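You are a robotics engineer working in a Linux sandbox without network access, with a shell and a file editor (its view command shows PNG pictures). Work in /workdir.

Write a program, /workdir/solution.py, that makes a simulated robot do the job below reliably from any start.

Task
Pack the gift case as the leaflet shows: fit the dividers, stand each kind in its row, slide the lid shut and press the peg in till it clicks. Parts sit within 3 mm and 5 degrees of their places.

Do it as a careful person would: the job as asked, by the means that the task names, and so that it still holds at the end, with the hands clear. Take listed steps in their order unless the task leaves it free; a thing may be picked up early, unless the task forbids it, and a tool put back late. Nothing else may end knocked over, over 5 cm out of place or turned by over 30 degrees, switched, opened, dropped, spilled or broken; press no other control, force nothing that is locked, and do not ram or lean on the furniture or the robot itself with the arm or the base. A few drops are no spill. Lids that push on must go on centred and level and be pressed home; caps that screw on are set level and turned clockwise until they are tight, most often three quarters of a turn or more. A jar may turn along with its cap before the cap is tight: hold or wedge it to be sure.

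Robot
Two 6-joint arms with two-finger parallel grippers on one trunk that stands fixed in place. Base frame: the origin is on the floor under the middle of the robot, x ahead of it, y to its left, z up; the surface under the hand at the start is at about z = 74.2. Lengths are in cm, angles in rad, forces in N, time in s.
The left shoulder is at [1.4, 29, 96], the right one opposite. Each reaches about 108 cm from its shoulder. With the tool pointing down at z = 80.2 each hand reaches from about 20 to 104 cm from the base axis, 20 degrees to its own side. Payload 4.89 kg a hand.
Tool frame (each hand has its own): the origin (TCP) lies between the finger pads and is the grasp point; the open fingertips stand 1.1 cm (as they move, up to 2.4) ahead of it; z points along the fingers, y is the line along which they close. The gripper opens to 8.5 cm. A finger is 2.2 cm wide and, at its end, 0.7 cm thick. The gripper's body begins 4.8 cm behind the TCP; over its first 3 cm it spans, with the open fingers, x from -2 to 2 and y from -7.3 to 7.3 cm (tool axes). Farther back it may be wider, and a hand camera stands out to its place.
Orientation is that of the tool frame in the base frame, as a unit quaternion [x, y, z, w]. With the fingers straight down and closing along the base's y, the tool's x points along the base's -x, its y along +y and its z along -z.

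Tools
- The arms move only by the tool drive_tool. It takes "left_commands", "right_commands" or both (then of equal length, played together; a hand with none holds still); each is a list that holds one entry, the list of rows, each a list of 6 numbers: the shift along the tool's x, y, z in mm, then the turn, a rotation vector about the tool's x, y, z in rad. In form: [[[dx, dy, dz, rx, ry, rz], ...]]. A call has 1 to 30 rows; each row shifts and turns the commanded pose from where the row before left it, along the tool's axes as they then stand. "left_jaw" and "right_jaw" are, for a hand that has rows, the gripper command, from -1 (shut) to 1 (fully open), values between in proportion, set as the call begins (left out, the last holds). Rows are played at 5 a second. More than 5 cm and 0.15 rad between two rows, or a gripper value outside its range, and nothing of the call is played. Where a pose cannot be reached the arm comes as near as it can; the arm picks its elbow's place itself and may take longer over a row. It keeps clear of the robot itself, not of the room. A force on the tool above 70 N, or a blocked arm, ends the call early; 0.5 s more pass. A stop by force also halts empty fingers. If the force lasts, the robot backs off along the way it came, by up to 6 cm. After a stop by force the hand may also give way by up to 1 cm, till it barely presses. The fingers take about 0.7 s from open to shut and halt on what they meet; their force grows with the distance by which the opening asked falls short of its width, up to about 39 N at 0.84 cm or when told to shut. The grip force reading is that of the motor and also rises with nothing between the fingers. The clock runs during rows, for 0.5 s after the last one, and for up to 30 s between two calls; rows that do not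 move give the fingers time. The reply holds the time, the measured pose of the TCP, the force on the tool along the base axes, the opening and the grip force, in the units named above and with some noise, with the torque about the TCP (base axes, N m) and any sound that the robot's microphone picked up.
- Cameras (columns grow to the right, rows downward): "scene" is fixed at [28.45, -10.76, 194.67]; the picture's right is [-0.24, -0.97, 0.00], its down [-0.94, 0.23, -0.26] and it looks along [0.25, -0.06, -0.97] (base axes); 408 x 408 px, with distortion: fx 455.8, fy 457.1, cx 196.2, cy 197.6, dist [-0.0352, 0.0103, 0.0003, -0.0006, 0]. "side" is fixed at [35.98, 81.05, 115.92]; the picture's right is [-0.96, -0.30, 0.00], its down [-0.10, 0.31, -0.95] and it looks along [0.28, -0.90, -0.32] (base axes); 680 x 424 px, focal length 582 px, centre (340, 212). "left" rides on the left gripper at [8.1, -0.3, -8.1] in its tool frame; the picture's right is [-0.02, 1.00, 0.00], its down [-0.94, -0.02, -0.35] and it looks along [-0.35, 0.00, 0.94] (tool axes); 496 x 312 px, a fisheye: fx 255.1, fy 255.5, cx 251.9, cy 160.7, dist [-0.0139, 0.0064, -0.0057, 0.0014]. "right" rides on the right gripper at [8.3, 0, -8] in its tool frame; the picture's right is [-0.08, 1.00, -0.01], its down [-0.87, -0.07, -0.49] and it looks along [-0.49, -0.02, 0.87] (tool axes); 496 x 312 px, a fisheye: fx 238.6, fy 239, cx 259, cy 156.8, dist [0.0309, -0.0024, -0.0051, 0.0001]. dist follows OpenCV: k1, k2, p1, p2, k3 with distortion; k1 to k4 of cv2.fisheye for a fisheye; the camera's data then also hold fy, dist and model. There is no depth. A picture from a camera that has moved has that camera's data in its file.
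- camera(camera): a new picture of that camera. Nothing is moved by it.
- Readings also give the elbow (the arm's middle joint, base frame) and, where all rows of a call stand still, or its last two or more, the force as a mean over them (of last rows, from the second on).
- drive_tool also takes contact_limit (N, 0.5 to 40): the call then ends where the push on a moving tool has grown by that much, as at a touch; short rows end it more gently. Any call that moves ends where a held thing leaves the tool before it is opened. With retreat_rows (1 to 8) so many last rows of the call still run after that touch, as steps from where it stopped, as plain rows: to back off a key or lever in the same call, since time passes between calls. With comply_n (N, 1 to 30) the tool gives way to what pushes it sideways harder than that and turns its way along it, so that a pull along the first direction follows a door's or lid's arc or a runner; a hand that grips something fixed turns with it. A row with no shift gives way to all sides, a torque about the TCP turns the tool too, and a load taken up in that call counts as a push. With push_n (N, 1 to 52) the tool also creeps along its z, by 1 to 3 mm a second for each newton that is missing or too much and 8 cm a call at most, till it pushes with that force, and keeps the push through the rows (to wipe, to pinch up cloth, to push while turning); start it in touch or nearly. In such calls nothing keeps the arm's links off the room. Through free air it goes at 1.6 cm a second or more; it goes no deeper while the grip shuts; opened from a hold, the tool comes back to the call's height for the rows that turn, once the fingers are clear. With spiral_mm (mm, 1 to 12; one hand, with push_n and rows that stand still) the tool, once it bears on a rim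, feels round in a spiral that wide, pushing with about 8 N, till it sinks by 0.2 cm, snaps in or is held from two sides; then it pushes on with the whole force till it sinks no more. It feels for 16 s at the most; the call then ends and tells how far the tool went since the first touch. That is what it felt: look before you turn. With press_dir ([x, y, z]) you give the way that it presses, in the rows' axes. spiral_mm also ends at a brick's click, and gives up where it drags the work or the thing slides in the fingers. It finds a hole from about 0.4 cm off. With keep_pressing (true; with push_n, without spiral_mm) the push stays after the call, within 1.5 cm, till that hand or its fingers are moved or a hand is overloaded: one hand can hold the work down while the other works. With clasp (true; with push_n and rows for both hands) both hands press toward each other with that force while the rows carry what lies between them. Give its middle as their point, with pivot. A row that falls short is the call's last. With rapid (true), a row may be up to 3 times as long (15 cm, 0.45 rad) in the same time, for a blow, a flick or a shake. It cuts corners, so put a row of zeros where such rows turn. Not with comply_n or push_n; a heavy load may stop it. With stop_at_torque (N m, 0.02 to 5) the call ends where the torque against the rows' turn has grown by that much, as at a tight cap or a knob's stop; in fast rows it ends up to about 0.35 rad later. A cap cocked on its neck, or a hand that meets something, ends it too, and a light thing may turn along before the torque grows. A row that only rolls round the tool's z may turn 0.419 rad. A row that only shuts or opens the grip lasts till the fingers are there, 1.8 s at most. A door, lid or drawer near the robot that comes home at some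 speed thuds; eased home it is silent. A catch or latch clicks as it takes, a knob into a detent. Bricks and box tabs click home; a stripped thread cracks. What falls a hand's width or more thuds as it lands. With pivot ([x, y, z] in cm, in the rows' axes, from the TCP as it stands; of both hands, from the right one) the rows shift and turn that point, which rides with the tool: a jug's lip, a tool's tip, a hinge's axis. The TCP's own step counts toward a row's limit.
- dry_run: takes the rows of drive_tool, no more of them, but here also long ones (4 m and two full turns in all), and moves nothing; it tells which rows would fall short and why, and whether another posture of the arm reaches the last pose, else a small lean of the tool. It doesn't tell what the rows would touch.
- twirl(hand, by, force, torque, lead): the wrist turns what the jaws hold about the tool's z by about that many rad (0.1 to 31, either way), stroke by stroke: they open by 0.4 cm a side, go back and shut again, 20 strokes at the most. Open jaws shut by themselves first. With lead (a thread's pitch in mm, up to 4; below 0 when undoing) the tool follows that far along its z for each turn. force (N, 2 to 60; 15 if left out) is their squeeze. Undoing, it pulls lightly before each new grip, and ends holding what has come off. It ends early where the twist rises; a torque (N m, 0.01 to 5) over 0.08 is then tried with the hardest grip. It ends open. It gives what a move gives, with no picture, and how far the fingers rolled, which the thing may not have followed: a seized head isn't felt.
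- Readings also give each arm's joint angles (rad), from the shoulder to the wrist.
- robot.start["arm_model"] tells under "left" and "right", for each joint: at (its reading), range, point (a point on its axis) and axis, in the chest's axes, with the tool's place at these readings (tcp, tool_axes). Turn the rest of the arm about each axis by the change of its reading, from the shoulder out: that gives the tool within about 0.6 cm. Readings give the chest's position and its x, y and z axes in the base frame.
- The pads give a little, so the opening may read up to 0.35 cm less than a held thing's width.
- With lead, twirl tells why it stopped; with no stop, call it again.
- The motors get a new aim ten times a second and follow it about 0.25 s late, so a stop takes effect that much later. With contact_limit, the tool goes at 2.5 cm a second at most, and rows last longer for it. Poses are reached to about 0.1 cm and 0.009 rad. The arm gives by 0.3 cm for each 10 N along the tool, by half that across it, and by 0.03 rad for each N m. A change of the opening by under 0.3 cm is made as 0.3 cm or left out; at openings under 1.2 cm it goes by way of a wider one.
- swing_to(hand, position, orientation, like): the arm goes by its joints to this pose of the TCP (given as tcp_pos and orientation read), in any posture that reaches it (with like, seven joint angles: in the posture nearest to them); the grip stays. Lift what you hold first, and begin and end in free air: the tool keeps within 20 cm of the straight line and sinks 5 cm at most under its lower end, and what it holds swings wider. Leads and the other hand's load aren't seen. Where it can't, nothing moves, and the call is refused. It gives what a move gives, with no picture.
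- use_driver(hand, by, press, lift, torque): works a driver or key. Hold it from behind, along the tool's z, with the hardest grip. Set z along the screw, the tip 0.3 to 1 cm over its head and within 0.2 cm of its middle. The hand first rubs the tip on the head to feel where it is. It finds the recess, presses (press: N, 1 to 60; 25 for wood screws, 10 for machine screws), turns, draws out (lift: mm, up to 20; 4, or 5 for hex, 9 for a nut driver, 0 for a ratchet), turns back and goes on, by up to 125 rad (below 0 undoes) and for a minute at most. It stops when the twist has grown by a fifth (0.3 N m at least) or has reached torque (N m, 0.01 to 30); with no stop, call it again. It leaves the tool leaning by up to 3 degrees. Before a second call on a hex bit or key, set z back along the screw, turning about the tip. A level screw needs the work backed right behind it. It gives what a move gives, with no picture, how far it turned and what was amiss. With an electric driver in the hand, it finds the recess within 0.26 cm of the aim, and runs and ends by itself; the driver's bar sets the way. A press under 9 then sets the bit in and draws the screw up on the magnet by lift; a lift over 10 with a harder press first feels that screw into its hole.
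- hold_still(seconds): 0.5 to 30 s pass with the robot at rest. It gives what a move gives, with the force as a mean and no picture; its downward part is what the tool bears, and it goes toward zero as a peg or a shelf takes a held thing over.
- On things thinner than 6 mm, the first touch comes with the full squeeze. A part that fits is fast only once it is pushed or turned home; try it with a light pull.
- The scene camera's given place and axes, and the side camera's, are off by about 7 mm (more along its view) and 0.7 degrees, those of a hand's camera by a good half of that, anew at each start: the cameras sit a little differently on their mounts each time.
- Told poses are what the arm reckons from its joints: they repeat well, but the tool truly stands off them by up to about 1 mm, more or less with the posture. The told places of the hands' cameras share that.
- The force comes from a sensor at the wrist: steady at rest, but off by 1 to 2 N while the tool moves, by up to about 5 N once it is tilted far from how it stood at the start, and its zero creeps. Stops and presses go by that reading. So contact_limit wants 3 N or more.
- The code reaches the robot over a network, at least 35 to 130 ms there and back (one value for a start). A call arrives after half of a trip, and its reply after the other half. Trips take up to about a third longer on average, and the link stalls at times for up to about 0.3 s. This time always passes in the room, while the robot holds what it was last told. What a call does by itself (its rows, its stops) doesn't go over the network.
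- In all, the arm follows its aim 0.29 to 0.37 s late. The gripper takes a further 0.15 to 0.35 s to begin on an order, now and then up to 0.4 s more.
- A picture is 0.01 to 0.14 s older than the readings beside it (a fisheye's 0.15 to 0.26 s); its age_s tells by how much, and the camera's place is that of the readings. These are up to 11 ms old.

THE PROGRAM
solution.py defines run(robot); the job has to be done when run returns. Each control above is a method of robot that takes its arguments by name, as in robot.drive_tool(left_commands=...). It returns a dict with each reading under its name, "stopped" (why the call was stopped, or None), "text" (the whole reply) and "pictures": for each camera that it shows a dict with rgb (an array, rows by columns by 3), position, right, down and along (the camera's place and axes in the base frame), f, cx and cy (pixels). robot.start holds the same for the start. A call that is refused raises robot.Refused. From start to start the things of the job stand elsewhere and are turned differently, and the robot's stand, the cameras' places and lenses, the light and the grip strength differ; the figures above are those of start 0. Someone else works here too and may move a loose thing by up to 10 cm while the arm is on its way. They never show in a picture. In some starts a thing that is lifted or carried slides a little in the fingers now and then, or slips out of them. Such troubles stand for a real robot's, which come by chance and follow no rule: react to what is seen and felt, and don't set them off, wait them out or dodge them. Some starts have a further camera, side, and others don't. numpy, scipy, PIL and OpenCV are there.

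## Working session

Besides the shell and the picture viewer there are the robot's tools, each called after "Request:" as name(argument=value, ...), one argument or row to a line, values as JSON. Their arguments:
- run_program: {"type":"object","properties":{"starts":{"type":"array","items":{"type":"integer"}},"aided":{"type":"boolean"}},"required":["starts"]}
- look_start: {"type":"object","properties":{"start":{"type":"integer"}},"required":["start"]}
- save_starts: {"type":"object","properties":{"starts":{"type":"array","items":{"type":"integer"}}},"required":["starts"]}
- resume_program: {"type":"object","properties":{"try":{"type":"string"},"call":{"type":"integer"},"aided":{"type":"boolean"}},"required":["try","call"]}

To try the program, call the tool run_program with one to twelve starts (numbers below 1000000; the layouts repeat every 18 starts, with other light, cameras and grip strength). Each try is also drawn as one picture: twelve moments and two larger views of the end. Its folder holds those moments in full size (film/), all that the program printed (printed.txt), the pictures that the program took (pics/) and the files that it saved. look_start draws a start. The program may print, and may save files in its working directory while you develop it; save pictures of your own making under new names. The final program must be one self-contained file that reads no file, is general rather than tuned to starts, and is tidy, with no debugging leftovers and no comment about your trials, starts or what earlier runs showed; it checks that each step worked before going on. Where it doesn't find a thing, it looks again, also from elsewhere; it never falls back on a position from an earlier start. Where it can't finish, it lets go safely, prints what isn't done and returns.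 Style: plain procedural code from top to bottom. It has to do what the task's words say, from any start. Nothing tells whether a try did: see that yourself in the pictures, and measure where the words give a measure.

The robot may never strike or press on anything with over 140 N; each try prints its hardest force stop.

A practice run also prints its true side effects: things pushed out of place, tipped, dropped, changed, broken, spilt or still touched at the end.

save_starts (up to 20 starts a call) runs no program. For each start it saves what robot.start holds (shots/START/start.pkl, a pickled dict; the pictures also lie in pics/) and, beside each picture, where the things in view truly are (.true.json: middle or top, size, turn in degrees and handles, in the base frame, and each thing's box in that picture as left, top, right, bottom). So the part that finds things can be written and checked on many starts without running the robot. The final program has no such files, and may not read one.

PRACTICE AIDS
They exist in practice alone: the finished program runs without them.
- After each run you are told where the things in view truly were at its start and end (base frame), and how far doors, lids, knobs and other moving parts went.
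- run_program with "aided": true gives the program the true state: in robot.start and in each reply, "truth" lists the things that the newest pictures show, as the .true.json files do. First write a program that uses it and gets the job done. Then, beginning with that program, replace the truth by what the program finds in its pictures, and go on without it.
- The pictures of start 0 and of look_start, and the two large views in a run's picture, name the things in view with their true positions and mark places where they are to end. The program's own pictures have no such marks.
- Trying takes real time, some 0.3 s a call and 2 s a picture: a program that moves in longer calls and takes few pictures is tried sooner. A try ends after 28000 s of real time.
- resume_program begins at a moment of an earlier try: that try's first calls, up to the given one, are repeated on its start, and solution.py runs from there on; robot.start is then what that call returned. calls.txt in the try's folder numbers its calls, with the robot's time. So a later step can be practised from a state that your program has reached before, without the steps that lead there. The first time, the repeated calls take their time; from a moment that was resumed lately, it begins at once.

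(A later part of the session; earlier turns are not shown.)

Request:
run_program(
  starts=[216,217,219,220,222,223,224,226,227,229,230,232],
  aided=true,
)

```text
start 216: the program ran to its end; ended at 993 s after 544 calls; force stops 0; side effects: none; picture: runs/018_start216/film.png
truly, at the start (base frame, cm): pine gift case middle [68.7, -19.2, 80.1], turned -174.0 degrees; long divider middle [72.9, 13.4, 77.5], turned 59.0 degrees; short divider middle [79.1, 9.7, 77.5], turned 59.0 degrees; long divider middle [76.0, 11.6, 77.5], turned 59.0 degrees; short divider middle [82.2, 7.8, 77.5], turned 59.0 degrees; small oil bottle middle [56.7, -40.6, 78.7], turned -120.0 degrees; small oil bottle middle [54.6, 10.3, 78.7], turned -176.0 degrees; small oil bottle middle [49.4, -60.1, 78.7], turned -92.0 degrees; small honey jar middle [47.7, -25.6, 78.4], turned 116.0 degrees; small honey jar middle [62.3, -1.0, 78.4], turned -65.0 degrees; small honey jar middle [49.3, 2.5, 78.4], turned -4.0 degrees; round paprika tin middle [62.3, 11.6, 78.4], turned -122.0 degrees; round paprika tin middle [48.4, -8.0, 78.4], turned 81.0 degrees; round paprika tin middle [56.5, 24.1, 78.4], turned -169.0 degrees; sliding lid middle [73.6, -56.2, 75.7], turned 161.0 degrees; red locking peg middle [64.1, -38.5, 75.2], turned -110.0 degrees
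truly, at the end (base frame, cm): pine gift case middle [68.7, -19.2, 80.1], turned -174.0 degrees; long divider middle [68.6, -15.8, 77.7], turned 6.0 degrees; short divider middle [72.7, -18.8, 77.7], turned 96.0 degrees; long divider middle [69.3, -22.6, 77.7], turned 6.0 degrees; short divider middle [65.2, -19.6, 77.7], turned -84.0 degrees; small oil bottle middle [77.1, -25.3, 79.5], turned -164.0 degrees; small oil bottle middle [69.8, -26.0, 79.5], turned 139.0 degrees; small oil bottle middle [62.1, -26.7, 79.5], turned -131.0 degrees; small honey jar middle [76.5, -18.3, 79.3], turned -178.0 degrees; small honey jar middle [74.4, -1.7, 76.8], turned 138.0 degrees; small honey jar middle [61.5, -19.9, 79.3], turned -3.0 degrees; round paprika tin middle [62.3, 11.6, 78.4], turned -122.0 degrees; round paprika tin middle [48.4, -8.0, 78.4], turned 81.0 degrees; round paprika tin middle [56.5, 24.1, 78.4], turned -169.0 degrees; sliding lid middle [73.6, -56.2, 75.7], turned 161.0 degrees; red locking peg middle [64.1, -38.5, 75.2], turned -110.0 degrees
Stopped: the fingers missed the jar. Not done: jar, tin, lid, peg.

start 217: the program ran to its end; ended at 1012 s after 535 calls; force stops 0; side effects: none; picture: runs/018_start217/film.png
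truly, at the start (base frame, cm): pine gift case middle [67.5, 7.0, 80.1], turned -90.0 degrees; long divider middle [67.2, 31.4, 77.6], turned 92.0 degrees; short divider middle [74.1, 31.5, 77.6], turned 92.0 degrees; long divider middle [70.7, 31.4, 77.6], turned 92.0 degrees; short divider middle [77.6, 31.6, 77.6], turned 92.0 degrees; small oil bottle middle [45.6, 39.2, 78.7], turned -119.0 degrees; small oil bottle middle [54.0, 36.9, 78.7], turned 7.0 degrees; small oil bottle middle [50.3, -31.8, 78.7], turned 24.0 degrees; small honey jar middle [49.0, -15.6, 78.4], turned 60.0 degrees; small honey jar middle [58.5, -15.0, 78.4], turned -58.0 degrees; small honey jar middle [83.3, 37.7, 78.4], turned 37.0 degrees; round paprika tin middle [84.2, 27.0, 78.4], turned -162.0 degrees; round paprika tin middle [50.7, 4.9, 78.4], turned 23.0 degrees; round paprika tin middle [50.4, 18.4, 78.4], turned 10.0 degrees; sliding lid middle [85.0, -29.9, 75.8], turned 110.0 degrees; red locking peg middle [50.9, -23.2, 75.3], turned -137.0 degrees
truly, at the end (base frame, cm): pine gift case middle [67.5, 7.0, 80.1], turned -90.0 degrees; long divider middle [64.2, 7.4, 77.8], turned 90.0 degrees; short divider middle [67.5, 11.1, 77.8], turned 0.0 degrees; long divider middle [70.9, 7.4, 77.8], turned 90.0 degrees; short divider middle [67.5, 3.7, 77.8], turned -180.0 degrees; small oil bottle middle [74.2, 0.3, 79.5], turned 177.0 degrees; small oil bottle middle [74.2, 14.6, 79.5], turned 37.0 degrees; small oil bottle middle [74.1, 7.5, 79.5], turned 25.0 degrees; small honey jar middle [67.6, 14.6, 79.3], turned -20.0 degrees; small honey jar middle [67.5, -0.1, 79.3], turned -57.0 degrees; small honey jar middle [67.6, 7.3, 79.3], turned 38.0 degrees; round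 paprika tin middle [60.8, 7.4, 79.3], turned -162.0 degrees; round paprika tin middle [60.9, 0.0, 79.3], turned 68.0 degrees; round paprika tin middle [60.9, 14.5, 79.3], turned 5.0 degrees; sliding lid middle [67.5, 6.4, 85.6], turned -90.0 degrees; red locking peg middle [67.6, -4.3, 84.6], turned -47.0 degrees

start 219: the program ran to its end; ended at 1099 s after 551 calls; force stops 0; side effects: none; picture: runs/018_start219/film.png
truly, at the start (base frame, cm): pine gift case middle [75.8, -2.4, 79.4], turned -83.0 degrees; long divider middle [75.2, 30.5, 76.8], turned 81.0 degrees; short divider middle [82.3, 29.3, 76.8], turned 81.0 degrees; long divider middle [78.8, 29.9, 76.8], turned 81.0 degrees; short divider middle [85.8, 28.8, 76.8], turned 81.0 degrees; small oil bottle middle [57.5, -13.7, 78.0], turned -158.0 degrees; small oil bottle middle [69.3, 32.7, 78.0], turned -5.0 degrees; small oil bottle middle [54.9, -0.5, 78.0], turned 0.0 degrees; small honey jar middle [53.4, 24.4, 77.7], turned -161.0 degrees; small honey jar middle [56.6, -24.3, 77.7], turned -80.0 degrees; small honey jar middle [55.0, 15.6, 77.7], turned 5.0 degrees; round paprika tin middle [52.2, 8.7, 77.7], turned 145.0 degrees; round paprika tin middle [58.4, -35.7, 77.7], turned -34.0 degrees; round paprika tin middle [55.7, 35.1, 77.7], turned -136.0 degrees; sliding lid middle [97.4, -29.3, 75.0], turned -180.0 degrees; red locking peg middle [75.4, -36.1, 74.5], turned -17.0 degrees
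truly, at the end (base frame, cm): pine gift case middle [75.6, -2.4, 79.4], turned -84.0 degrees; long divider middle [79.0, -1.7, 77.0], turned 96.0 degrees; short divider middle [75.2, 1.7, 77.0], turned 7.0 degrees; long divider middle [72.2, -2.5, 77.0], turned 96.0 degrees; short divider middle [76.1, -5.8, 77.0], turned 6.0 degrees; small oil bottle middle [82.5, -1.5, 78.8], turned -134.0 degrees; small oil bottle middle [81.7, 6.2, 78.8], turned -3.0 degrees; small oil bottle middle [83.3, -8.8, 78.8], turned -29.0 degrees; small honey jar middle [74.8, 5.4, 78.6], turned 120.0 degrees; small honey jar middle [76.5, -9.6, 78.6], turned -14.0 degrees; small honey jar middle [75.7, -2.2, 78.6], turned 2.0 degrees; round paprika tin middle [68.8, -2.8, 78.6], turned 152.0 degrees; round paprika tin middle [69.6, -10.4, 78.6], turned 12.0 degrees; round paprika tin middle [68.0, 4.6, 78.6], turned -164.0 degrees; sliding lid middle [75.7, -3.1, 85.1], turned -84.0 degrees; red locking peg middle [76.9, -14.1, 84.1], turned -83.0 degrees

start 220: the program ran to its end; ended at 441 s after 246 calls; force stops 0; side effects: none; picture: runs/018_start220/film.png
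truly, at the start (base frame, cm): pine gift case middle [73.3, 9.8, 79.5], turned -86.0 degrees; long divider middle [74.5, 38.7, 77.2], turned 133.0 degrees; short divider middle [79.2, 43.1, 77.2], turned 133.0 degrees; long divider middle [76.9, 40.9, 77.2], turned 133.0 degrees; short divider middle [81.6, 45.3, 77.2], turned 133.0 degrees; small oil bottle middle [55.3, 2.7, 78.2], turned 83.0 degrees; small oil bottle middle [50.7, 24.3, 78.2], turned -67.0 degrees; small oil bottle middle [66.8, -13.8, 78.2], turned 171.0 degrees; small honey jar middle [49.5, 40.6, 78.0], turned 161.0 degrees; small honey jar middle [58.4, -20.6, 78.0], turned -5.0 degrees; small honey jar middle [87.5, 12.3, 78.0], turned 115.0 degrees; round paprika tin middle [53.9, 33.6, 78.0], turned 12.0 degrees; round paprika tin middle [89.5, 2.3, 78.0], turned 79.0 degrees; round paprika tin middle [55.2, -4.3, 78.0], turned 119.0 degrees; sliding lid middle [89.2, -22.9, 75.6], turned -73.0 degrees; red locking peg middle [70.6, -35.2, 75.1], turned -166.0 degrees
truly, at the end (base frame, cm): pine gift case middle [73.3, 9.8, 79.5], turned -86.0 degrees; long divider middle [70.1, 10.0, 77.4], turned 94.0 degrees; short divider middle [79.2, 43.1, 77.2], turned 133.0 degrees; long divider middle [76.3, 10.3, 77.4], turned 94.0 degrees; short divider middle [81.6, 45.3, 77.2], turned 133.0 degrees; small oil bottle middle [55.3, 2.7, 78.2], turned 83.0 degrees; small oil bottle middle [50.7, 24.3, 78.2], turned -67.0 degrees; small oil bottle middle [66.8, -13.8, 78.2], turned 171.0 degrees; small honey jar middle [49.5, 40.6, 78.0], turned 161.0 degrees; small honey jar middle [58.4, -20.6, 78.0], turned -5.0 degrees; small honey jar middle [87.5, 12.3, 78.0], turned 115.0 degrees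; round paprika tin middle [53.9, 33.6, 78.0], turned 12.0 degrees; round paprika tin middle [89.5, 2.3, 78.0], turned 79.0 degrees; round paprika tin middle [55.2, -4.3, 78.0], turned 119.0 degrees; sliding lid middle [89.2, -22.9, 75.6], turned -73.0 degrees; red locking peg middle [70.6, -35.2, 75.1], turned -166.0 degrees
Stopped: the dividers are not where they were. Not done: long divider, short divider, bottle, jar, tin, lid, peg.

start 222: the program ran to its end; ended at 607 s after 323 calls; force stops 0; side effects: yd case long1 is still touched; picture: runs/018_start222/film.png
truly, at the start (base frame, cm): pine gift case middle [74.1, -5.0, 79.4], turned -97.0 degrees; long divider middle [76.6, 21.9, 77.0], turned 68.0 degrees; short divider middle [82.9, 19.4, 77.0], turned 68.0 degrees; long divider middle [79.7, 20.7, 77.0], turned 68.0 degrees; short divider middle [86.1, 18.2, 77.0], turned 68.0 degrees; small oil bottle middle [53.2, -17.2, 78.1], turned 135.0 degrees; small oil bottle middle [58.6, 23.4, 78.1], turned -142.0 degrees; small oil bottle middle [58.9, -47.4, 78.1], turned -151.0 degrees; small honey jar middle [54.2, 3.5, 77.8], turned -13.0 degrees; small honey jar middle [54.2, -9.8, 77.8], turned 13.0 degrees; small honey jar middle [57.4, -29.7, 77.8], turned 29.0 degrees; round paprika tin middle [67.1, 21.8, 77.8], turned -125.0 degrees; round paprika tin middle [62.6, 11.7, 77.8], turned 108.0 degrees; round paprika tin middle [68.1, 36.0, 77.8], turned 152.0 degrees; sliding lid middle [89.0, -34.7, 75.3], turned 178.0 degrees; red locking peg middle [71.8, -34.6, 74.8], turned -21.0 degrees
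truly, at the end (base frame, cm): pine gift case middle [79.3, 19.5, 79.4], turned -46.0 degrees; long divider middle [34.1, 35.9, 109.9], turned 0.0 degrees; short divider middle [75.1, 43.2, 77.0], turned 71.0 degrees; long divider middle [71.9, 44.3, 77.0], turned 71.0 degrees; short divider middle [78.7, 42.9, 77.0], turned 71.0 degrees; small oil bottle middle [53.2, -17.2, 78.1], turned 135.0 degrees; small oil bottle middle [58.6, 23.4, 78.1], turned -142.0 degrees; small oil bottle middle [58.9, -47.4, 78.1], turned -151.0 degrees; small honey jar middle [54.2, 3.5, 77.8], turned -13.0 degrees; small honey jar middle [54.2, -9.8, 77.8], turned 13.0 degrees; small honey jar middle [57.4, -29.7, 77.8], turned 29.0 degrees; round paprika tin middle [64.5, 25.4, 77.8], turned -133.0 degrees; round paprika tin middle [62.6, 11.7, 77.8], turned 108.0 degrees; round paprika tin middle [62.6, 38.3, 77.8], turned -161.0 degrees; sliding lid middle [89.0, -34.7, 75.3], turned 178.0 degrees; red locking peg middle [71.8, -34.6, 74.8], turned -21.0 degrees
Stopped: the long divider does not go down. Not done: long divider, short divider, bottle, jar, tin, lid, peg.
While tidying up: the left hand was stopped on its way: stopped in row 9 (left hand): the force on the tool changed by as much as was asked; the commanded pose now lies on the row's line, as far along as the tool got.
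While tidying up: the left hand was stopped on its way: stopped in row 9 (left hand): the force on the tool changed by as much as was asked; the commanded pose now lies on the row's line, as far along as the tool got.
While tidying up: the left hand was stopped on its way: stopped in row 9 (left hand): the force on the tool changed by as much as was asked; the commanded pose now lies on the row's line, as far along as the tool got.

start 223: the program ran to its end; ended at 1120 s after 590 calls; force stops 0; side effects: none; picture: runs/018_start223/film.png
truly, at the start (base frame, cm): pine gift case middle [77.0, -13.4, 79.4], turned -75.0 degrees; long divider middle [84.3, 18.1, 76.9], turned 63.0 degrees; short divider middle [90.5, 15.0, 76.9], turned 63.0 degrees; long divider middle [87.4, 16.5, 76.9], turned 63.0 degrees; short divider middle [93.6, 13.4, 76.9], turned 63.0 degrees; small oil bottle middle [70.7, 20.7, 78.1], turned -109.0 degrees; small oil bottle middle [54.5, -30.4, 78.1], turned 2.0 degrees; small oil bottle middle [57.1, -5.1, 78.1], turned -149.0 degrees; small honey jar middle [61.4, 24.7, 77.8], turned 179.0 degrees; small honey jar middle [65.0, -29.6, 77.8], turned -18.0 degrees; small honey jar middle [56.4, 5.9, 77.8], turned 172.0 degrees; round paprika tin middle [71.3, 8.6, 77.8], turned -125.0 degrees; round paprika tin middle [56.8, -51.3, 77.8], turned -111.0 degrees; round paprika tin middle [58.7, 13.5, 77.8], turned -97.0 degrees; sliding lid middle [81.9, -46.5, 75.2], turned -91.0 degrees; red locking peg middle [66.4, -40.8, 74.7], turned -103.0 degrees
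truly, at the end (base frame, cm): pine gift case middle [77.0, -13.4, 79.4], turned -76.0 degrees; long divider middle [73.7, -14.0, 77.1], turned -76.0 degrees; short divider middle [76.0, -9.6, 77.1], turned 14.0 degrees; long divider middle [80.2, -12.3, 77.1], turned 104.0 degrees; short divider middle [77.9, -16.7, 77.1], turned 14.0 degrees; small oil bottle middle [83.3, -11.4, 78.9], turned -104.0 degrees; small oil bottle middle [81.4, -4.3, 78.9], turned 42.0 degrees; small oil bottle middle [85.0, -18.6, 78.9], turned 151.0 degrees; small honey jar middle [77.0, -13.1, 78.6], turned 175.0 degrees; small honey jar middle [75.2, -6.1, 78.6], turned -88.0 degrees; small honey jar middle [78.8, -20.1, 78.6], turned 171.0 degrees; round paprika tin middle [70.4, -14.7, 78.6], turned -171.0 degrees; round paprika tin middle [68.7, -7.6, 78.6], turned -71.0 degrees; round paprika tin middle [72.2, -21.7, 78.6], turned -38.0 degrees; sliding lid middle [77.0, -14.0, 85.0], turned -75.0 degrees; red locking peg middle [79.8, -24.4, 84.0], turned -90.0 degrees

start 224: the program ran to its end; ended at 1036 s after 566 calls; force stops 0; side effects: none; picture: runs/018_start224/film.png
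truly, at the start (base frame, cm): pine gift case middle [67.1, 0.6, 78.8], turned -99.0 degrees; long divider middle [72.5, 28.5, 76.5], turned 82.0 degrees; short divider middle [78.8, 27.6, 76.5], turned 82.0 degrees; long divider middle [75.7, 28.1, 76.5], turned 82.0 degrees; short divider middle [82.0, 27.1, 76.5], turned 82.0 degrees; small oil bottle middle [51.0, 27.3, 77.6], turned 9.0 degrees; small oil bottle middle [50.8, 3.6, 77.6], turned -24.0 degrees; small oil bottle middle [57.5, 41.2, 77.6], turned -11.0 degrees; small honey jar middle [48.3, -20.2, 77.3], turned -140.0 degrees; small honey jar middle [58.9, 18.4, 77.3], turned 104.0 degrees; small honey jar middle [59.4, 30.8, 77.3], turned 156.0 degrees; round paprika tin middle [42.8, -36.2, 77.3], turned -147.0 degrees; round paprika tin middle [85.9, 5.7, 77.3], turned 4.0 degrees; round paprika tin middle [46.4, -27.5, 77.3], turned -175.0 degrees; sliding lid middle [75.0, -41.1, 74.9], turned -63.0 degrees; red locking peg middle [53.2, -31.2, 74.5], turned -9.0 degrees
truly, at the end (base frame, cm): pine gift case middle [67.1, 0.6, 78.8], turned -99.0 degrees; long divider middle [64.2, 1.3, 76.7], turned 81.0 degrees; short divider middle [67.7, 4.2, 76.7], turned -9.0 degrees; long divider middle [70.2, 0.4, 76.7], turned 81.0 degrees; short divider middle [66.7, -2.5, 76.7], turned -9.0 degrees; small oil bottle middle [74.1, 6.5, 78.3], turned 50.0 degrees; small oil bottle middle [72.2, -6.6, 78.3], turned -78.0 degrees; small oil bottle middle [73.2, -0.1, 78.3], turned -15.0 degrees; small honey jar middle [68.2, 7.4, 78.1], turned -79.0 degrees; small honey jar middle [66.2, -5.6, 78.1], turned 100.0 degrees; small honey jar middle [67.2, 0.9, 78.1], turned 147.0 degrees; round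 paprika tin middle [60.0, -4.8, 78.1], turned -117.0 degrees; round paprika tin middle [61.1, 1.9, 78.1], turned -4.0 degrees; round paprika tin middle [62.1, 8.4, 78.1], turned 147.0 degrees; sliding lid middle [66.9, 0.1, 83.9], turned -99.0 degrees; red locking peg middle [53.2, -31.2, 74.5], turned -9.0 degrees
Stopped: the peg can't be brought within reach. Not done: peg.

start 226: the program ran to its end; ended at 964 s after 548 calls; force stops 0; side effects: none; picture: runs/018_start226/film.png
truly, at the start (base frame, cm): pine gift case middle [67.3, -41.1, 78.7], turned -126.0 degrees; long divider middle [80.4, -14.1, 76.4], turned 39.0 degrees; short divider middle [84.5, -19.1, 76.4], turned 39.0 degrees; long divider middle [82.4, -16.6, 76.4], turned 39.0 degrees; short divider middle [86.5, -21.7, 76.4], turned 39.0 degrees; small oil bottle middle [29.6, -64.0, 77.5], turned 29.0 degrees; small oil bottle middle [92.7, -40.9, 77.5], turned 38.0 degrees; small oil bottle middle [46.3, -40.3, 77.5], turned -128.0 degrees; small honey jar middle [47.8, -53.9, 77.2], turned -154.0 degrees; small honey jar middle [101.0, -33.5, 77.2], turned 135.0 degrees; small honey jar middle [72.2, -7.4, 77.2], turned 56.0 degrees; round paprika tin middle [52.0, -31.4, 77.2], turned 105.0 degrees; round paprika tin middle [104.6, -18.6, 77.2], turned 27.0 degrees; round paprika tin middle [83.4, 7.8, 77.2], turned -135.0 degrees; sliding lid middle [62.9, -74.6, 74.8], turned 145.0 degrees; red locking peg middle [44.2, -46.7, 74.3], turned -4.0 degrees
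truly, at the end (base frame, cm): pine gift case middle [67.3, -41.1, 78.7], turned -126.0 degrees; long divider middle [65.0, -39.1, 76.6], turned 54.0 degrees; short divider middle [69.5, -38.2, 76.6], turned -36.0 degrees; long divider middle [70.0, -42.7, 76.6], turned 54.0 degrees; short divider middle [65.5, -43.6, 76.6], turned -36.0 degrees; small oil bottle middle [68.5, -49.9, 78.2], turned -53.0 degrees; small oil bottle middle [72.5, -44.6, 78.2], turned 67.0 degrees; small oil bottle middle [76.5, -39.1, 78.2], turned -121.0 degrees; small honey jar middle [71.5, -35.5, 78.0], turned -65.0 degrees; small honey jar middle [67.6, -40.9, 78.0], turned 133.0 degrees; small honey jar middle [63.5, -46.4, 78.0], turned 55.0 degrees; round paprika tin middle [66.4, -31.6, 78.0], turned 23.0 degrees; round paprika tin middle [62.5, -37.3, 78.0], turned 131.0 degrees; round paprika tin middle [58.4, -42.7, 78.0], turned -20.0 degrees; sliding lid middle [67.0, -41.6, 83.9], turned -126.0 degrees; red locking peg middle [61.1, -49.7, 83.0], turned -122.0 degrees

start 227: the program ran to its end; ended at 1759 s after 992 calls; force stops 0; side effects: none; picture: runs/018_start227/film.png
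truly, at the start (base frame, cm): pine gift case middle [69.0, 1.1, 79.8], turned -80.0 degrees; long divider middle [72.4, 34.0, 77.4], turned 88.0 degrees; short divider middle [79.2, 33.7, 77.4], turned 88.0 degrees; long divider middle [75.8, 33.8, 77.4], turned -92.0 degrees; short divider middle [82.5, 33.6, 77.4], turned 88.0 degrees; small oil bottle middle [51.3, 14.4, 78.4], turned 35.0 degrees; small oil bottle middle [51.2, 40.4, 78.4], turned -84.0 degrees; small oil bottle middle [59.8, -31.8, 78.4], turned -160.0 degrees; small honey jar middle [84.1, 14.6, 78.2], turned -18.0 degrees; small honey jar middle [71.9, -42.8, 78.2], turned 39.0 degrees; small honey jar middle [55.0, 26.8, 78.2], turned 60.0 degrees; round paprika tin middle [64.3, 19.3, 78.2], turned 37.0 degrees; round paprika tin middle [54.7, -15.6, 78.2], turned 123.0 degrees; round paprika tin middle [57.9, -23.8, 78.2], turned -135.0 degrees; sliding lid middle [99.8, -22.4, 75.7], turned -73.0 degrees; red locking peg middle [68.1, -18.3, 75.2], turned -33.0 degrees
truly, at the end (base frame, cm): pine gift case middle [69.1, 1.1, 79.8], turned -80.0 degrees; long divider middle [65.9, 0.8, 77.6], turned 100.0 degrees; short divider middle [68.4, 4.9, 77.6], turned 10.0 degrees; long divider middle [72.2, 2.0, 77.6], turned -80.0 degrees; short divider middle [69.7, -2.1, 77.6], turned 10.0 degrees; small oil bottle middle [75.5, 2.6, 79.2], turned 35.0 degrees; small oil bottle middle [74.2, 9.6, 79.2], turned -84.0 degrees; small oil bottle middle [76.8, -4.3, 79.2], turned 175.0 degrees; small honey jar middle [69.0, 1.4, 79.0], turned -19.0 degrees; small honey jar middle [70.3, -5.6, 79.0], turned -15.0 degrees; small honey jar middle [67.8, 8.4, 79.0], turned -10.0 degrees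; round paprika tin middle [62.7, 0.2, 79.0], turned 92.0 degrees; round paprika tin middle [63.9, -6.9, 79.0], turned -171.0 degrees; round paprika tin middle [61.4, 7.3, 79.0], turned -165.0 degrees; sliding lid middle [69.3, 0.0, 85.2], turned -80.0 degrees; red locking peg middle [71.2, -8.3, 85.3], turned 1.0 degrees
Stopped: the right hand was stopped on its way: stopped in row 13 (right hand): the arm was blocked; the commanded pose is now the measured one. Not done: peg.

start 229: the program ran to its end; ended at 441 s after 231 calls; force stops 0; side effects: none; picture: runs/018_start229/film.png
truly, at the start (base frame, cm): pine gift case middle [79.8, -11.6, 79.6], turned -114.0 degrees; long divider middle [86.8, 14.8, 76.9], turned 67.0 degrees; short divider middle [93.5, 11.9, 76.9], turned 67.0 degrees; long divider middle [90.1, 13.4, 76.9], turned 67.0 degrees; short divider middle [96.9, 10.5, 76.9], turned 67.0 degrees; small oil bottle middle [60.2, -44.2, 78.1], turned 75.0 degrees; small oil bottle middle [59.7, -18.6, 78.1], turned 82.0 degrees; small oil bottle middle [100.0, -14.9, 78.1], turned -57.0 degrees; small honey jar middle [59.2, -35.8, 77.8], turned -75.0 degrees; small honey jar middle [98.7, -30.0, 77.8], turned -110.0 degrees; small honey jar middle [67.2, -26.5, 77.8], turned 96.0 degrees; round paprika tin middle [76.1, 11.5, 77.8], turned -14.0 degrees; round paprika tin middle [76.8, 20.6, 77.8], turned -124.0 degrees; round paprika tin middle [79.1, 34.8, 77.8], turned -158.0 degrees; sliding lid middle [90.0, -50.6, 75.1], turned -131.0 degrees; red locking peg middle [59.5, -56.8, 74.6], turned 140.0 degrees
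truly, at the end (base frame, cm): pine gift case middle [77.4, -11.9, 79.6], turned -92.0 degrees; long divider middle [74.2, -11.4, 81.0], turned 86.0 degrees; short divider middle [93.5, 11.9, 76.9], turned 67.0 degrees; long divider middle [90.1, 13.4, 76.9], turned 67.0 degrees; short divider middle [96.9, 10.5, 76.9], turned 67.0 degrees; small oil bottle middle [60.2, -44.2, 78.1], turned 75.0 degrees; small oil bottle middle [59.7, -18.6, 78.1], turned 82.0 degrees; small oil bottle middle [100.0, -14.9, 78.1], turned -57.0 degrees; small honey jar middle [59.2, -35.8, 77.8], turned -75.0 degrees; small honey jar middle [98.7, -30.0, 77.8], turned -110.0 degrees; small honey jar middle [64.9, 10.0, 77.8], turned 97.0 degrees; round paprika tin middle [76.1, 11.5, 77.8], turned -14.0 degrees; round paprika tin middle [76.8, 20.6, 77.8], turned -124.0 degrees; round paprika tin middle [79.1, 34.8, 77.8], turned -158.0 degrees; sliding lid middle [90.0, -50.6, 75.1], turned -131.0 degrees; red locking peg middle [59.5, -56.8, 74.6], turned 140.0 degrees
Stopped: the dividers are not where they were. Not done: long divider, short divider, bottle, jar, tin, lid, peg.

start 230: the program ran to its end; ended at 1058 s after 569 calls; force stops 0; side effects: none; picture: runs/018_start230/film.png
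truly, at the start (base frame, cm): pine gift case middle [64.7, 5.8, 79.0], turned -108.0 degrees; long divider middle [72.2, 32.6, 76.5], turned 63.0 degrees; short divider middle [78.3, 29.5, 76.5], turned 63.0 degrees; long divider middle [75.2, 31.1, 76.5], turned 63.0 degrees; short divider middle [81.3, 28.0, 76.5], turned 63.0 degrees; small oil bottle middle [47.5, 3.3, 77.6], turned 173.0 degrees; small oil bottle middle [47.7, -32.0, 77.6], turned 130.0 degrees; small oil bottle middle [57.8, -15.4, 77.6], turned 35.0 degrees; small honey jar middle [60.3, 32.0, 77.4], turned -120.0 degrees; small honey jar middle [53.7, -25.5, 77.4], turned -21.0 degrees; small honey jar middle [50.7, 25.0, 77.4], turned -42.0 degrees; round paprika tin middle [61.1, 25.4, 77.4], turned 78.0 degrees; round paprika tin middle [82.1, 5.2, 77.4], turned -145.0 degrees; round paprika tin middle [49.9, 34.1, 77.4], turned -96.0 degrees; sliding lid middle [82.4, -27.2, 74.8], turned 98.0 degrees; red locking peg middle [67.9, -31.6, 74.3], turned -20.0 degrees
truly, at the end (base frame, cm): pine gift case middle [64.8, 5.8, 79.0], turned -108.0 degrees; long divider middle [61.8, 7.1, 76.7], turned 72.0 degrees; short divider middle [66.0, 9.5, 76.7], turned -19.0 degrees; long divider middle [68.0, 5.0, 76.7], turned 72.0 degrees; short divider middle [63.8, 2.6, 76.7], turned -18.0 degrees; small oil bottle middle [73.2, 10.7, 78.4], turned -156.0 degrees; small oil bottle middle [68.9, -2.8, 78.4], turned 112.0 degrees; small oil bottle middle [71.1, 4.0, 78.4], turned 37.0 degrees; small honey jar middle [64.9, 6.1, 78.2], turned -118.0 degrees; small honey jar middle [62.7, -0.8, 78.2], turned 36.0 degrees; small honey jar middle [67.2, 12.9, 78.2], turned 19.0 degrees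; round paprika tin middle [56.2, 1.2, 78.2], turned 180.0 degrees; round paprika tin middle [58.6, 8.2, 78.2], turned -168.0 degrees; round paprika tin middle [61.0, 14.9, 78.2], turned -125.0 degrees; sliding lid middle [64.6, 5.2, 84.5], turned -108.0 degrees; red locking peg middle [67.9, -31.6, 74.3], turned -20.0 degrees
Stopped: the right hand was stopped on its way: stopped in row 12 (right hand): the arm was blocked; the commanded pose is now the measured one. Not done: peg.

start 232: the program ran to its end; ended at 1069 s after 557 calls; force stops 0; side effects: none; picture: runs/018_start232/film.png
truly, at the start (base frame, cm): pine gift case middle [77.1, -5.8, 80.2], turned -97.0 degrees; long divider middle [84.1, 20.6, 77.5], turned 84.0 degrees; short divider middle [91.5, 19.9, 77.5], turned 84.0 degrees; long divider middle [87.8, 20.3, 77.5], turned 84.0 degrees; short divider middle [95.1, 19.5, 77.5], turned 84.0 degrees; small oil bottle middle [61.8, -30.5, 78.7], turned 125.0 degrees; small oil bottle middle [69.5, 25.8, 78.7], turned 114.0 degrees; small oil bottle middle [64.3, 13.5, 78.7], turned -173.0 degrees; small honey jar middle [70.1, -30.3, 78.5], turned -95.0 degrees; small honey jar middle [59.3, -1.0, 78.5], turned -134.0 degrees; small honey jar middle [60.6, -46.3, 78.5], turned 94.0 degrees; round paprika tin middle [70.6, 36.8, 78.5], turned 82.0 degrees; round paprika tin middle [59.8, -13.0, 78.5], turned -25.0 degrees; round paprika tin middle [93.8, -1.8, 78.5], turned 29.0 degrees; sliding lid middle [88.3, -41.6, 75.7], turned -162.0 degrees; red locking peg middle [71.6, -47.8, 75.2], turned 32.0 degrees
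truly, at the end (base frame, cm): pine gift case middle [77.1, -5.8, 80.2], turned -97.0 degrees; long divider middle [73.6, -5.1, 77.8], turned 83.0 degrees; short divider middle [77.5, -1.6, 77.8], turned 173.0 degrees; long divider middle [80.6, -5.9, 77.8], turned 83.0 degrees; short divider middle [76.6, -9.3, 77.8], turned 173.0 degrees; small oil bottle middle [85.2, 1.3, 79.6], turned 158.0 degrees; small oil bottle middle [84.1, -6.3, 79.6], turned 97.0 degrees; small oil bottle middle [83.2, -14.0, 79.6], turned 110.0 degrees; small honey jar middle [77.2, -5.4, 79.3], turned -98.0 degrees; small honey jar middle [78.1, 2.1, 79.3], turned 149.0 degrees; small honey jar middle [76.1, -13.1, 79.3], turned 147.0 degrees; round paprika tin middle [71.1, 3.1, 79.3], turned 34.0 degrees; round paprika tin middle [69.3, -12.3, 79.3], turned 13.0 degrees; round paprika tin middle [70.0, -4.4, 79.3], turned -169.0 degrees; sliding lid middle [77.0, -6.5, 86.1], turned -97.0 degrees; red locking peg middle [75.6, -17.7, 85.0], turned -63.0 degrees
```

```bash
cd /workdir; for s in 216 220 222; do echo "=== $s"; grep -E "TROUBLE|STOP|SOUND|PLACED|HUNT|DRAG|pressed|SET" runs/018_start$s/log.txt | cut -c1-150 | head -42; done
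```

```text
=== 216
 200.7 PLACED long divider 0.01
 265.5 PLACED long divider 0.04
 346.9   pressed -0.06 0
 352.7 PLACED short divider 0.00
 414.0 PLACED short divider 0.09
 466.3 PLACED bottle 0.08
 516.7 PLACED bottle 0.06
 566.0 PLACED bottle 0.15
 615.4 PLACED jar 0.10
 665.0 PLACED jar 0.07
 686.3    STOP stopped in row 3 (right hand): the held thing left the tool; the commanded pose is now the [0.3 0.1 0. ] [62.26 -1.01 98.74]
 686.3    SOUND heard thud
 688.0 !! TROUBLE the right hand was stopped on its way: stopped in row 3 (right hand): the held thing left the tool; the commanded pose is now the me
 688.0 !! TROUBLE the jar has slipped out of the fingers (pic 59)
 723.8 !! TROUBLE the fingers missed the jar (pic 63)
 760.8 !! TROUBLE the fingers missed the jar (pic 67)
 800.2 !! TROUBLE the fingers missed the jar (pic 71)
 839.7 !! TROUBLE the fingers missed the jar (pic 75)
 878.8 !! TROUBLE the fingers missed the jar (pic 79)
 911.5 !! TROUBLE the jar is not where it was (pic 83)
 950.6 !! TROUBLE the fingers missed the jar (pic 87)
 987.5 !! TROUBLE the fingers missed the jar (pic 91)
=== 220
 188.5 PLACED long divider 0.01
 241.6 !! TROUBLE the long divider is not in its place (pic 27)
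 262.0 !! TROUBLE the dividers are not where they were (pic 30)
 284.3 !! TROUBLE the dividers are not where they were (pic 33)
 305.7 !! TROUBLE the dividers are not where they were (pic 36)
 326.1 !! TROUBLE the dividers are not where they were (pic 39)
 347.7 !! TROUBLE the dividers are not where they were (pic 42)
 370.4 !! TROUBLE the dividers are not where they were (pic 45)
 391.5 !! TROUBLE the dividers are not where they were (pic 48)
 412.9 !! TROUBLE the dividers are not where they were (pic 51)
 435.7 !! TROUBLE the dividers are not where they were (pic 54)
=== 222
 192.4 !! TROUBLE the long divider does not go down (pic 21)
 247.8 !! TROUBLE the long divider does not go down (pic 24)
 266.0 SET DOWN [76.56 21.99]
 277.7 !! TROUBLE the left hand was stopped on its way: stopped in row 10 (left hand): the force on the tool changed by as much as was asked; the comm
 331.6 !! TROUBLE the long divider does not go down (pic 29)
 349.6 SET DOWN [76.56 21.99]
 360.7 !! TROUBLE the left hand was stopped on its way: stopped in row 7 (left hand): the force on the tool changed by as much as was asked; the comma
 413.3 !! TROUBLE the long divider does not go down (pic 34)
 432.2 SET DOWN [76.56 21.99]
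 443.0 !! TROUBLE the left hand was stopped on its way: stopped in row 9 (left hand): the force on the tool changed by as much as was asked; the comma
 495.5 !! TROUBLE the long divider does not go down (pic 39)
 512.1 SET DOWN [76.56 21.99]
 523.8 !! TROUBLE the left hand was stopped on its way: stopped in row 7 (left hand): the force on the tool changed by as much as was asked; the comma
 578.1 !! TROUBLE the long divider does not go down (pic 44)
 578.1 SET DOWN [76.56 21.99]
 588.1 !! TROUBLE the left hand was stopped on its way: stopped in row 9 (left hand): the force on the tool changed by as much as was asked; the comma
 588.1 SET DOWN [76.56 21.99]
 594.1 !! TROUBLE the left hand was stopped on its way: stopped in row 9 (left hand): the force on the tool changed by as much as was asked; the comma
 594.1 SET DOWN [76.56 21.99]
 600.2 !! TROUBLE the left hand was stopped on its way: stopped in row 9 (left hand): the force on the tool changed by as much as was asked; the comma
```

```bash
cd /workdir && head -60 runs/018_start222/log.txt | cut -c1-210 | grep -v "locate [bjt]"; echo; grep -B14 -A3 "not in its place" runs/018_start220/log.txt | cut -c1-210 | grep -v "locate [bjt]"
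```

```text
  11.4 survey pic 1 case(72,-3|2.4) lid(87,-33|4.1) leaf(97,11|3.2) rack(79,22|2.2) long(84,20|10.7) long(81,21|10.7) long(78,23|10.7) long(74,24|10.7) jar(55,-28|3.4) tin(65,24|3.4) jar(52,-8|3.3) tin(60,14|3.
 124.6 calibrated 0.9918 73.85 0.96 [-0.01 -0.02 -0.  ] [0.01 0.03 0.02] err [-0.02  0.04  0.01] yaw 0.2 tilt 0.0/0 [-0.   -0.31 -0.28 -0.4  -0.08 -0.34] [-0.07  0.03 -0.47 -0.11  0.09 -0.32]
 126.0 survey pic 17 case(74,-5|1.0) lid(89,-35|4.1) leaf(100,11|3.1) rack(81,20|2.2) long(86,18|10.7) long(83,20|10.7) long(80,21|10.7) long(77,22|10.7) jar(58,-30|3.4) tin(67,22|3.4) jar(54,-10|3.3) tin(63,12
 139.8   dividers pic 18 s 2.96 err [-0.02  0.05 -0.04] yaw 0. s 2.78 err [-0.02  0.05 -0.04] yaw 0. l 2.55 err [-0.05  0.1  -0.04] yaw 0. l 2.43 err [ 0.02  0.04 -0.04] yaw 0.
 139.8 FETCH long divider [76.55 22.  ]
 145.5   locate long divider left pic 19 True 1.81 err [-0.04  0.09 -0.04] yaw 0.4 tilt 0.0/0
 152.1   locate long divider left pic 20 True 1.62 err [-0.04  0.09 -0.04] yaw 0.3 tilt 0.0/0
 158.4  fetched long divider left cost 1.17 w 0.30 0.29 slack 1.40 hold [-0.99  0.    5.08] lean 0.00
 165.9   brought pic 21 err [0.03 0.19 0.71] yaw 0.2 tilt 0.3/3
 166.8    touch [ 0.   0.4 -0.9] [70.78 -5.3  87.42]
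 170.7   lower 7.67 [ 0.   0.4 -0.9] [-0.06  0.    0.  ]
 173.0    touch [-0.5 -0.4 -0.6] [70.77 -5.31 87.02]
 175.3   lower 7.27 [-0.5 -0.4 -0.6] [ 0.08 -0.07 -0.01]
 178.1    touch [0.4 0.2 0.6] [70.71 -5.2  84.85]
 181.4   lower 5.10 [0.4 0.2 0.6] [-0.01  0.09  0.01]
 184.6    touch [-0.8 -0.5 -0.7] [70.77 -5.29 85.07]
 186.5   lower 5.32 [-0.8 -0.5 -0.7] [ 0.11 -0.11 -0.01]
 189.8    touch [ 0.2 -0.2 -0.2] [70.7  -5.36 86.14]
 191.2   lower 6.39 [ 0.2 -0.2 -0.2] [0.02 0.01 0.  ]
 192.4 !! TROUBLE the long divider does not go down (pic 21)
 205.0   case right pic 22 0.98 err [-0.02  0.06  0.01] yaw 0.2 tilt 0.0/0
 210.6 survey pic 23 case(74,-5|1.0) rack(81,20|2.2) shor(83,19|3.0) shor(86,18|2.8) long(35,36|1.6) long(80,21|2.4) lid(89,-35|4.1) leaf(100,11|3.1) jar(58,-30|3.4) tin(67,22|3.4) jar(54,-10|3.3) tin(63,12|3.3
 221.1   brought pic 24 err [0.1  0.45 1.48] yaw 0.4 tilt 0.3/22
 222.9    touch [ 0.  -0.2  0.2] [70.78 -5.33 85.72]
 227.8   lower 5.97 [ 0.  -0.2  0.2] [0.04 0.01 0.  ]
 230.1    touch [0.  1.  1.2] [70.75 -5.24 85.46]
 232.3   lower 5.71 [0.  1.  1.2] [-0.06 -0.03  0.02]
 235.0    touch [ 0.6 -0.1  0.5] [70.73 -5.32 86.02]
 236.7   lower 6.27 [ 0.6 -0.1  0.5] [0.06 0.08 0.  ]
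 239.6    touch [-1.  -0.5  0.3] [70.77 -5.2  85.35]
 242.0   lower 5.60 [-1.  -0.5  0.3] [ 0.07 -0.13  0.01]
 245.3    touch [ 0.9  0.4 -0.2] [70.77 -5.36 86.74]
 246.6   lower 6.99 [ 0.9  0.4 -0.2] [-0.07  0.13 -0.01]
 247.8 !! TROUBLE the long divider does not go down (pic 24)
 260.4   case right pic 25 0.98 err [-0.02  0.02  0.01] yaw 0.2 tilt 0.0/0
 266.0 survey pic 26 case(74,-5|1.0) rack(81,20|2.2) shor(83,19|3.0) shor(86,18|2.8) long(35,36|1.6) long(80,21|2.4) lid(89,-35|4.1) leaf(100,11|3.1) jar(58,-30|3.4) tin(67,22|3.4) jar(54,-10|3.3) tin(63,12|3.3
 266.0 SET DOWN [76.56 21.99]
 273.5    touch [-0.5 -0.3  1. ] [76.25 21.1  85.58]
 277.7 !! TROUBLE the left hand was stopped on its way: stopped in row 10 (left hand): the force on the tool changed by as much as was asked; the commanded pose now lies on the row's line, as far along as the t
 288.9   case right pic 27 0.98 err [-0.04  0.05  0.01] yaw 0.2 tilt 0.0/0
 294.7 survey pic 28 case(74,-5|1.0) rack(81,20|2.2) shor(83,19|3.0) shor(86,18|2.8) long(35,36|1.6) long(80,21|2.4) lid(89,-35|4.1) leaf(100,11|3.1) jar(58,-30|3.4) tin(67,22|3.4) jar(54,-10|3.3) tin(63,12|3.3
 306.1   brought pic 29 err [-0.04 -0.61  1.34] yaw 0.4 tilt 0.3/29
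 307.1    touch [-0.1 -0.2  0.8] [71.08 -3.26 86.1 ]
 311.8   lower 6.35 [-0.1 -0.2  0.8] [0.04 0.   0.  ]
 314.1    touch [-0.5 -0.1  1.5] [71.   -3.25 86.05]
 316.1   lower 6.30 [-0.5 -0.1  1.5] [-0.08 -0.01  0.01]
 318.8    touch [-1.  -0.6  0.9] [70.91 -3.22 86.68]
 320.4   lower 6.93 [-1.  -0.6  0.9] [-0.01 -0.09 -0.01]
 323.3    touch [0.6 0.4 0.1] [70.98 -3.34 86.03]
 325.7   lower 6.28 [0.6 0.4 0.1] [-0.05  0.1   0.01]
 329.0    touch [-0.7 -0.3  0.3] [70.99 -3.25 87.23]
 330.2   lower 7.48 [-0.7 -0.3  0.3] [ 0.03 -0.08  0.  ]
 331.6 !! TROUBLE the long divider does not go down (pic 29)
 344.0   case right pic 30 0.97 err [-0.03  0.04  0.01] yaw 0.2 tilt 0.0/0
 349.6 survey pic 31 case(74,-5|1.0) rack(81,20|2.2) shor(83,19|3.0) shor(86,18|2.8) long(35,36|1.6) long(80,21|2.4) lid(89,-35|4.1) leaf(100,11|3.1) jar(58,-30|3.4) tin(67,22|3.3) jar(54,-10|3.3) tin(63,12|3.3
 349.6 SET DOWN [76.56 21.99]
 357.4    touch [0.1 0.  0.9] [76.21 21.17 87.79]
 360.7 !! TROUBLE the left hand was stopped on its way: stopped in row 7 (left hand): the force on the tool changed by as much as was asked; the commanded pose now lies on the row's line, as far along as the to

 179.1   lower 0.02 [ 0.4 -1.3  0.2] [ 0.12  0.06 -0.01]
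 188.5   case left pic 22 0.96 err [ 0.    0.01 -0.06] yaw -0.3 tilt 0.0/0
 188.5   locate long divider left pic 22 True 1.20 err [ 0.09 -0.1  -0.09] yaw -0.2 tilt 0.0/0
 188.5 PLACED long divider 0.01
 195.0   dividers pic 23 s 3.22 err [ 0.    0.09 -0.08] yaw 0. s 2.77 err [-0.02  0.08 -0.08] yaw 0. l 2.69 err [-0.02  0.02 -0.08] yaw 0.
 195.0 FETCH long divider [76.88 40.92]
 200.9   locate long divider left pic 24 True 1.87 err [-0.01  0.03 -0.08] yaw 0.6 tilt 0.0/0
 207.5   locate long divider left pic 25 True 1.86 err [-0.02  0.02 -0.08] yaw 0.6 tilt 0.0/0
 214.0  fetched long divider left cost 1.50 w 0.28 0.27 slack 1.40 hold [-0.94 -0.    4.95] lean 0.00
 220.2   brought pic 26 err [ 0.01  0.02 -0.11] yaw 0.5 tilt 0.2/0
 229.0    touch [ 0.1 -0.9  0.2] [76.31 11.28 79.83]
 232.0   lower -0.02 [ 0.1 -0.9  0.2] [ 0.13  0.04 -0.01]
 241.6   case left pic 27 0.98 err [ 0.02  0.01 -0.06] yaw -0.3 tilt 0.0/0
 241.6   locate long divider left pic 27 False 0.50 err [ 0.1   0.01 -0.09] yaw -0.3 tilt 0.0/0
 241.6 !! TROUBLE the long divider is not in its place (pic 27)
 245.1   case left pic 28 0.98 err [ 0.02  0.01 -0.06] yaw -0.3 tilt 0.0/0
 250.7 survey pic 29 case(73,10|1.0) rack(78,42|2.2) shor(79,43|3.2) shor(82,45|2.8) lid(89,-23|4.0) leaf(96,36|2.7) jar(59,-21|3.5) jar(50,41|3.2) tin(55,-4|3.1) bott(67,-14|3.1) tin(54,34|3.0) bott(55,3|2.7) 
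 262.0 !! TROUBLE the dividers are not where they were (pic 30)
```

```bash
cd /workdir && grep -A14 "FETCH long" runs/018_start229/log.txt | cut -c1-190 | grep -v "locate [bjt]"; for s in 227 230; do echo == $s; sed -n '/PLACED lid/,$p' runs/018_start$s/log.txt | cut -c1-200 | grep -v "locate [bjt]" | head -14; done; echo; grep -E "TROUBLE|PLACED|SET" runs/018_start227/log.txt | sed -n '14,34p' | cut -c1-110;  sed -n '/PLACED lid/,$p' runs/018_start224/log.txt | cut -c1-200 | head -4
```

```text
 227.1 FETCH long divider [86.8  14.78]
 232.9   locate long divider left pic 24 True 1.90 err [ 0.01 -0.03  0.07] yaw 0.0 tilt 0.0/0
 240.1   locate long divider left pic 25 True 1.99 err [ 0.01 -0.03  0.07] yaw 0.1 tilt 0.0/0
 247.0  fetched long divider left cost 1.58 w 0.32 0.32 slack 2.40 hold [-1.06  0.    5.27] lean 0.00
 248.4    STOP stopped in row 8 (left hand): the held thing left the tool; the commanded pose is now the  [-0.5  0.4 -0.8] [ 73.93 -12.61  94.47]
 250.9 !! TROUBLE the left hand was stopped on its way: stopped in row 8 (left hand): the held thing left the tool; the commanded pose is now the measured one (pic 25)
 250.9 !! TROUBLE the long divider has slipped out of the fingers (pic 25)
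 254.2   case left pic 26 0.97 err [ 0.04  0.01 -0.01] yaw -0.0 tilt 0.0/0
 262.1 survey pic 27 case(77,-12|1.0) rack(92,13|2.2) shor(94,12|2.8) long(90,13|2.8) shor(97,11|2.5) lid(90,-51|4.0) leaf(106,14|2.6) jar(65,10|3.4) jar(59,-36|3.3) jar(99,-30|3.0) tin(79,3
 276.8 !! TROUBLE the dividers are not where they were (pic 28)
 281.6   case left pic 29 0.93 err [ 0.01  0.01 -0.01] yaw -0.0 tilt 0.0/0
== 227
 994.7 PLACED lid 0.09
 994.7 FETCH peg [ 66.97 -19.63]
1002.2   locate peg right pic 83 True 3.29 err [-0.06 -0.01 -0.08] tilt 90.0/92
1009.5   locate peg right pic 84 True 3.13 err [-0.06 -0.01 -0.08] tilt 90.0/92
1017.2  fetched peg right cost 4.15 w 3.57 3.60 slack 2.40 hold [0.   1.79 1.63] lean 1.57
1017.2 SET DOWN [ 58.39 -18.45]
1031.2    touch [0.1 0.6 1.6] [ 57.45 -20.02  76.78]
1034.1   lower 0.00 [0.1 0.6 1.6] [-0.06  0.    0.  ]
1037.8 FETCH peg [ 58.39 -18.45]
1045.3   locate peg right pic 85 True 3.19 err [-0.06  0.02 -0.08] tilt 90.0/92
1053.3   locate peg right pic 86 True 3.12 err [ 0.01  0.07 -0.08] tilt 90.0/92
1060.6  fetched peg right cost 3.10 w 1.77 1.75 slack 2.40 hold [ 0.77 -0.    4.18] lean 0.55
1071.8   brought pic 87 err [-0.05  0.06 -0.15] tilt 0.2/2
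1073.5    touch [2.4 1.1 0.4] [ 71.37 -11.42  88.31]
== 230
 906.8 PLACED lid 0.07
 906.8 FETCH peg [ 68.29 -29.36]
 906.8    STOP stopped in row 23 (right hand): the arm was blocked; the commanded pose is now the measure [-0.9  0.7  0.2] [ 67.29 -28.22  90.68]
 912.3 !! TROUBLE the right hand was stopped on its way: stopped in row 23 (right hand): the arm was blocked; the commanded pose is now the measured one (pic 78)
 917.0   case right pic 79 0.98 err [-0.03 -0.03 -0.04] yaw -0.4 tilt 0.0/0
 922.9 survey pic 80 case(65,6|1.0) rack(77,30|1.7) leaf(93,28|3.2) peg(68,-29|3.1) clut(58,-32|4.7) clut(109,-52|9.3) missing []
 922.9 FETCH peg [ 68.29 -29.37]
 922.9    STOP stopped in row 12 (right hand): the arm was blocked; the commanded pose is now the measure [-0.6  0.6  0.8] [ 55.58 -34.32  98.1 ]
 927.8 !! TROUBLE the right hand was stopped on its way: stopped in row 12 (right hand): the arm was blocked; the commanded pose is now the measured one (pic 80)
 932.7   case right pic 81 0.95 err [-0.01 -0.04 -0.04] yaw -0.4 tilt 0.0/0
 938.6 survey pic 82 case(65,6|0.9) rack(77,30|1.7) leaf(93,28|3.2) peg(68,-29|3.1) clut(58,-32|4.7) clut(109,-52|9.2) missing []
 938.6 FETCH peg [ 68.32 -29.36]
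 938.6    STOP stopped in row 12 (right hand): the arm was blocked; the commanded pose is now the measure [-0.6  0.2  0.2] [ 55.56 -34.09  98.09]
 943.7 !! TROUBLE the right hand was stopped on its way: stopped in row 12 (right hand): the arm was blocked; the commanded pose is now the measured one (pic 82)

 927.3 PLACED tin 0.03
 994.7 PLACED lid 0.09
1017.2 SET DOWN [ 58.39 -18.45]
1109.3 !! TROUBLE the peg has not clicked (pic 87)
1182.8 !! TROUBLE the right hand was stopped on its way: stopped in row 13 (right hand): the arm was blocked; 
1256.3 !! TROUBLE the right hand was stopped on its way: stopped in row 13 (right hand): the arm was blocked; 
1328.2 !! TROUBLE the right hand was stopped on its way: stopped in row 13 (right hand): the arm was blocked; 
1398.7 !! TROUBLE the right hand was stopped on its way: stopped in row 13 (right hand): the arm was blocked; 
1468.7 !! TROUBLE the right hand was stopped on its way: stopped in row 13 (right hand): the arm was blocked; 
1538.9 !! TROUBLE the right hand was stopped on its way: stopped in row 13 (right hand): the arm was blocked; 
1609.3 !! TROUBLE the right hand was stopped on its way: stopped in row 13 (right hand): the arm was blocked; 
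1680.2 !! TROUBLE the right hand was stopped on its way: stopped in row 13 (right hand): the arm was blocked; 
1754.7 !! TROUBLE the right hand was stopped on its way: stopped in row 13 (right hand): the arm was blocked; 
 910.8 PLACED lid 0.10
 910.8 !! TROUBLE the peg can't be brought within reach (pic 79)
 914.7   case right pic 80 0.98 err [0.03 0.02 0.05] yaw 0.4 tilt 0.0/0
 922.1 survey pic 81 case(67,1|1.0) rack(77,28|2.2) leaf(95,21|3.2) peg(51,-31|2.9) clut(56,-36|4.4) clut(106,-58|10.7) missing []
```

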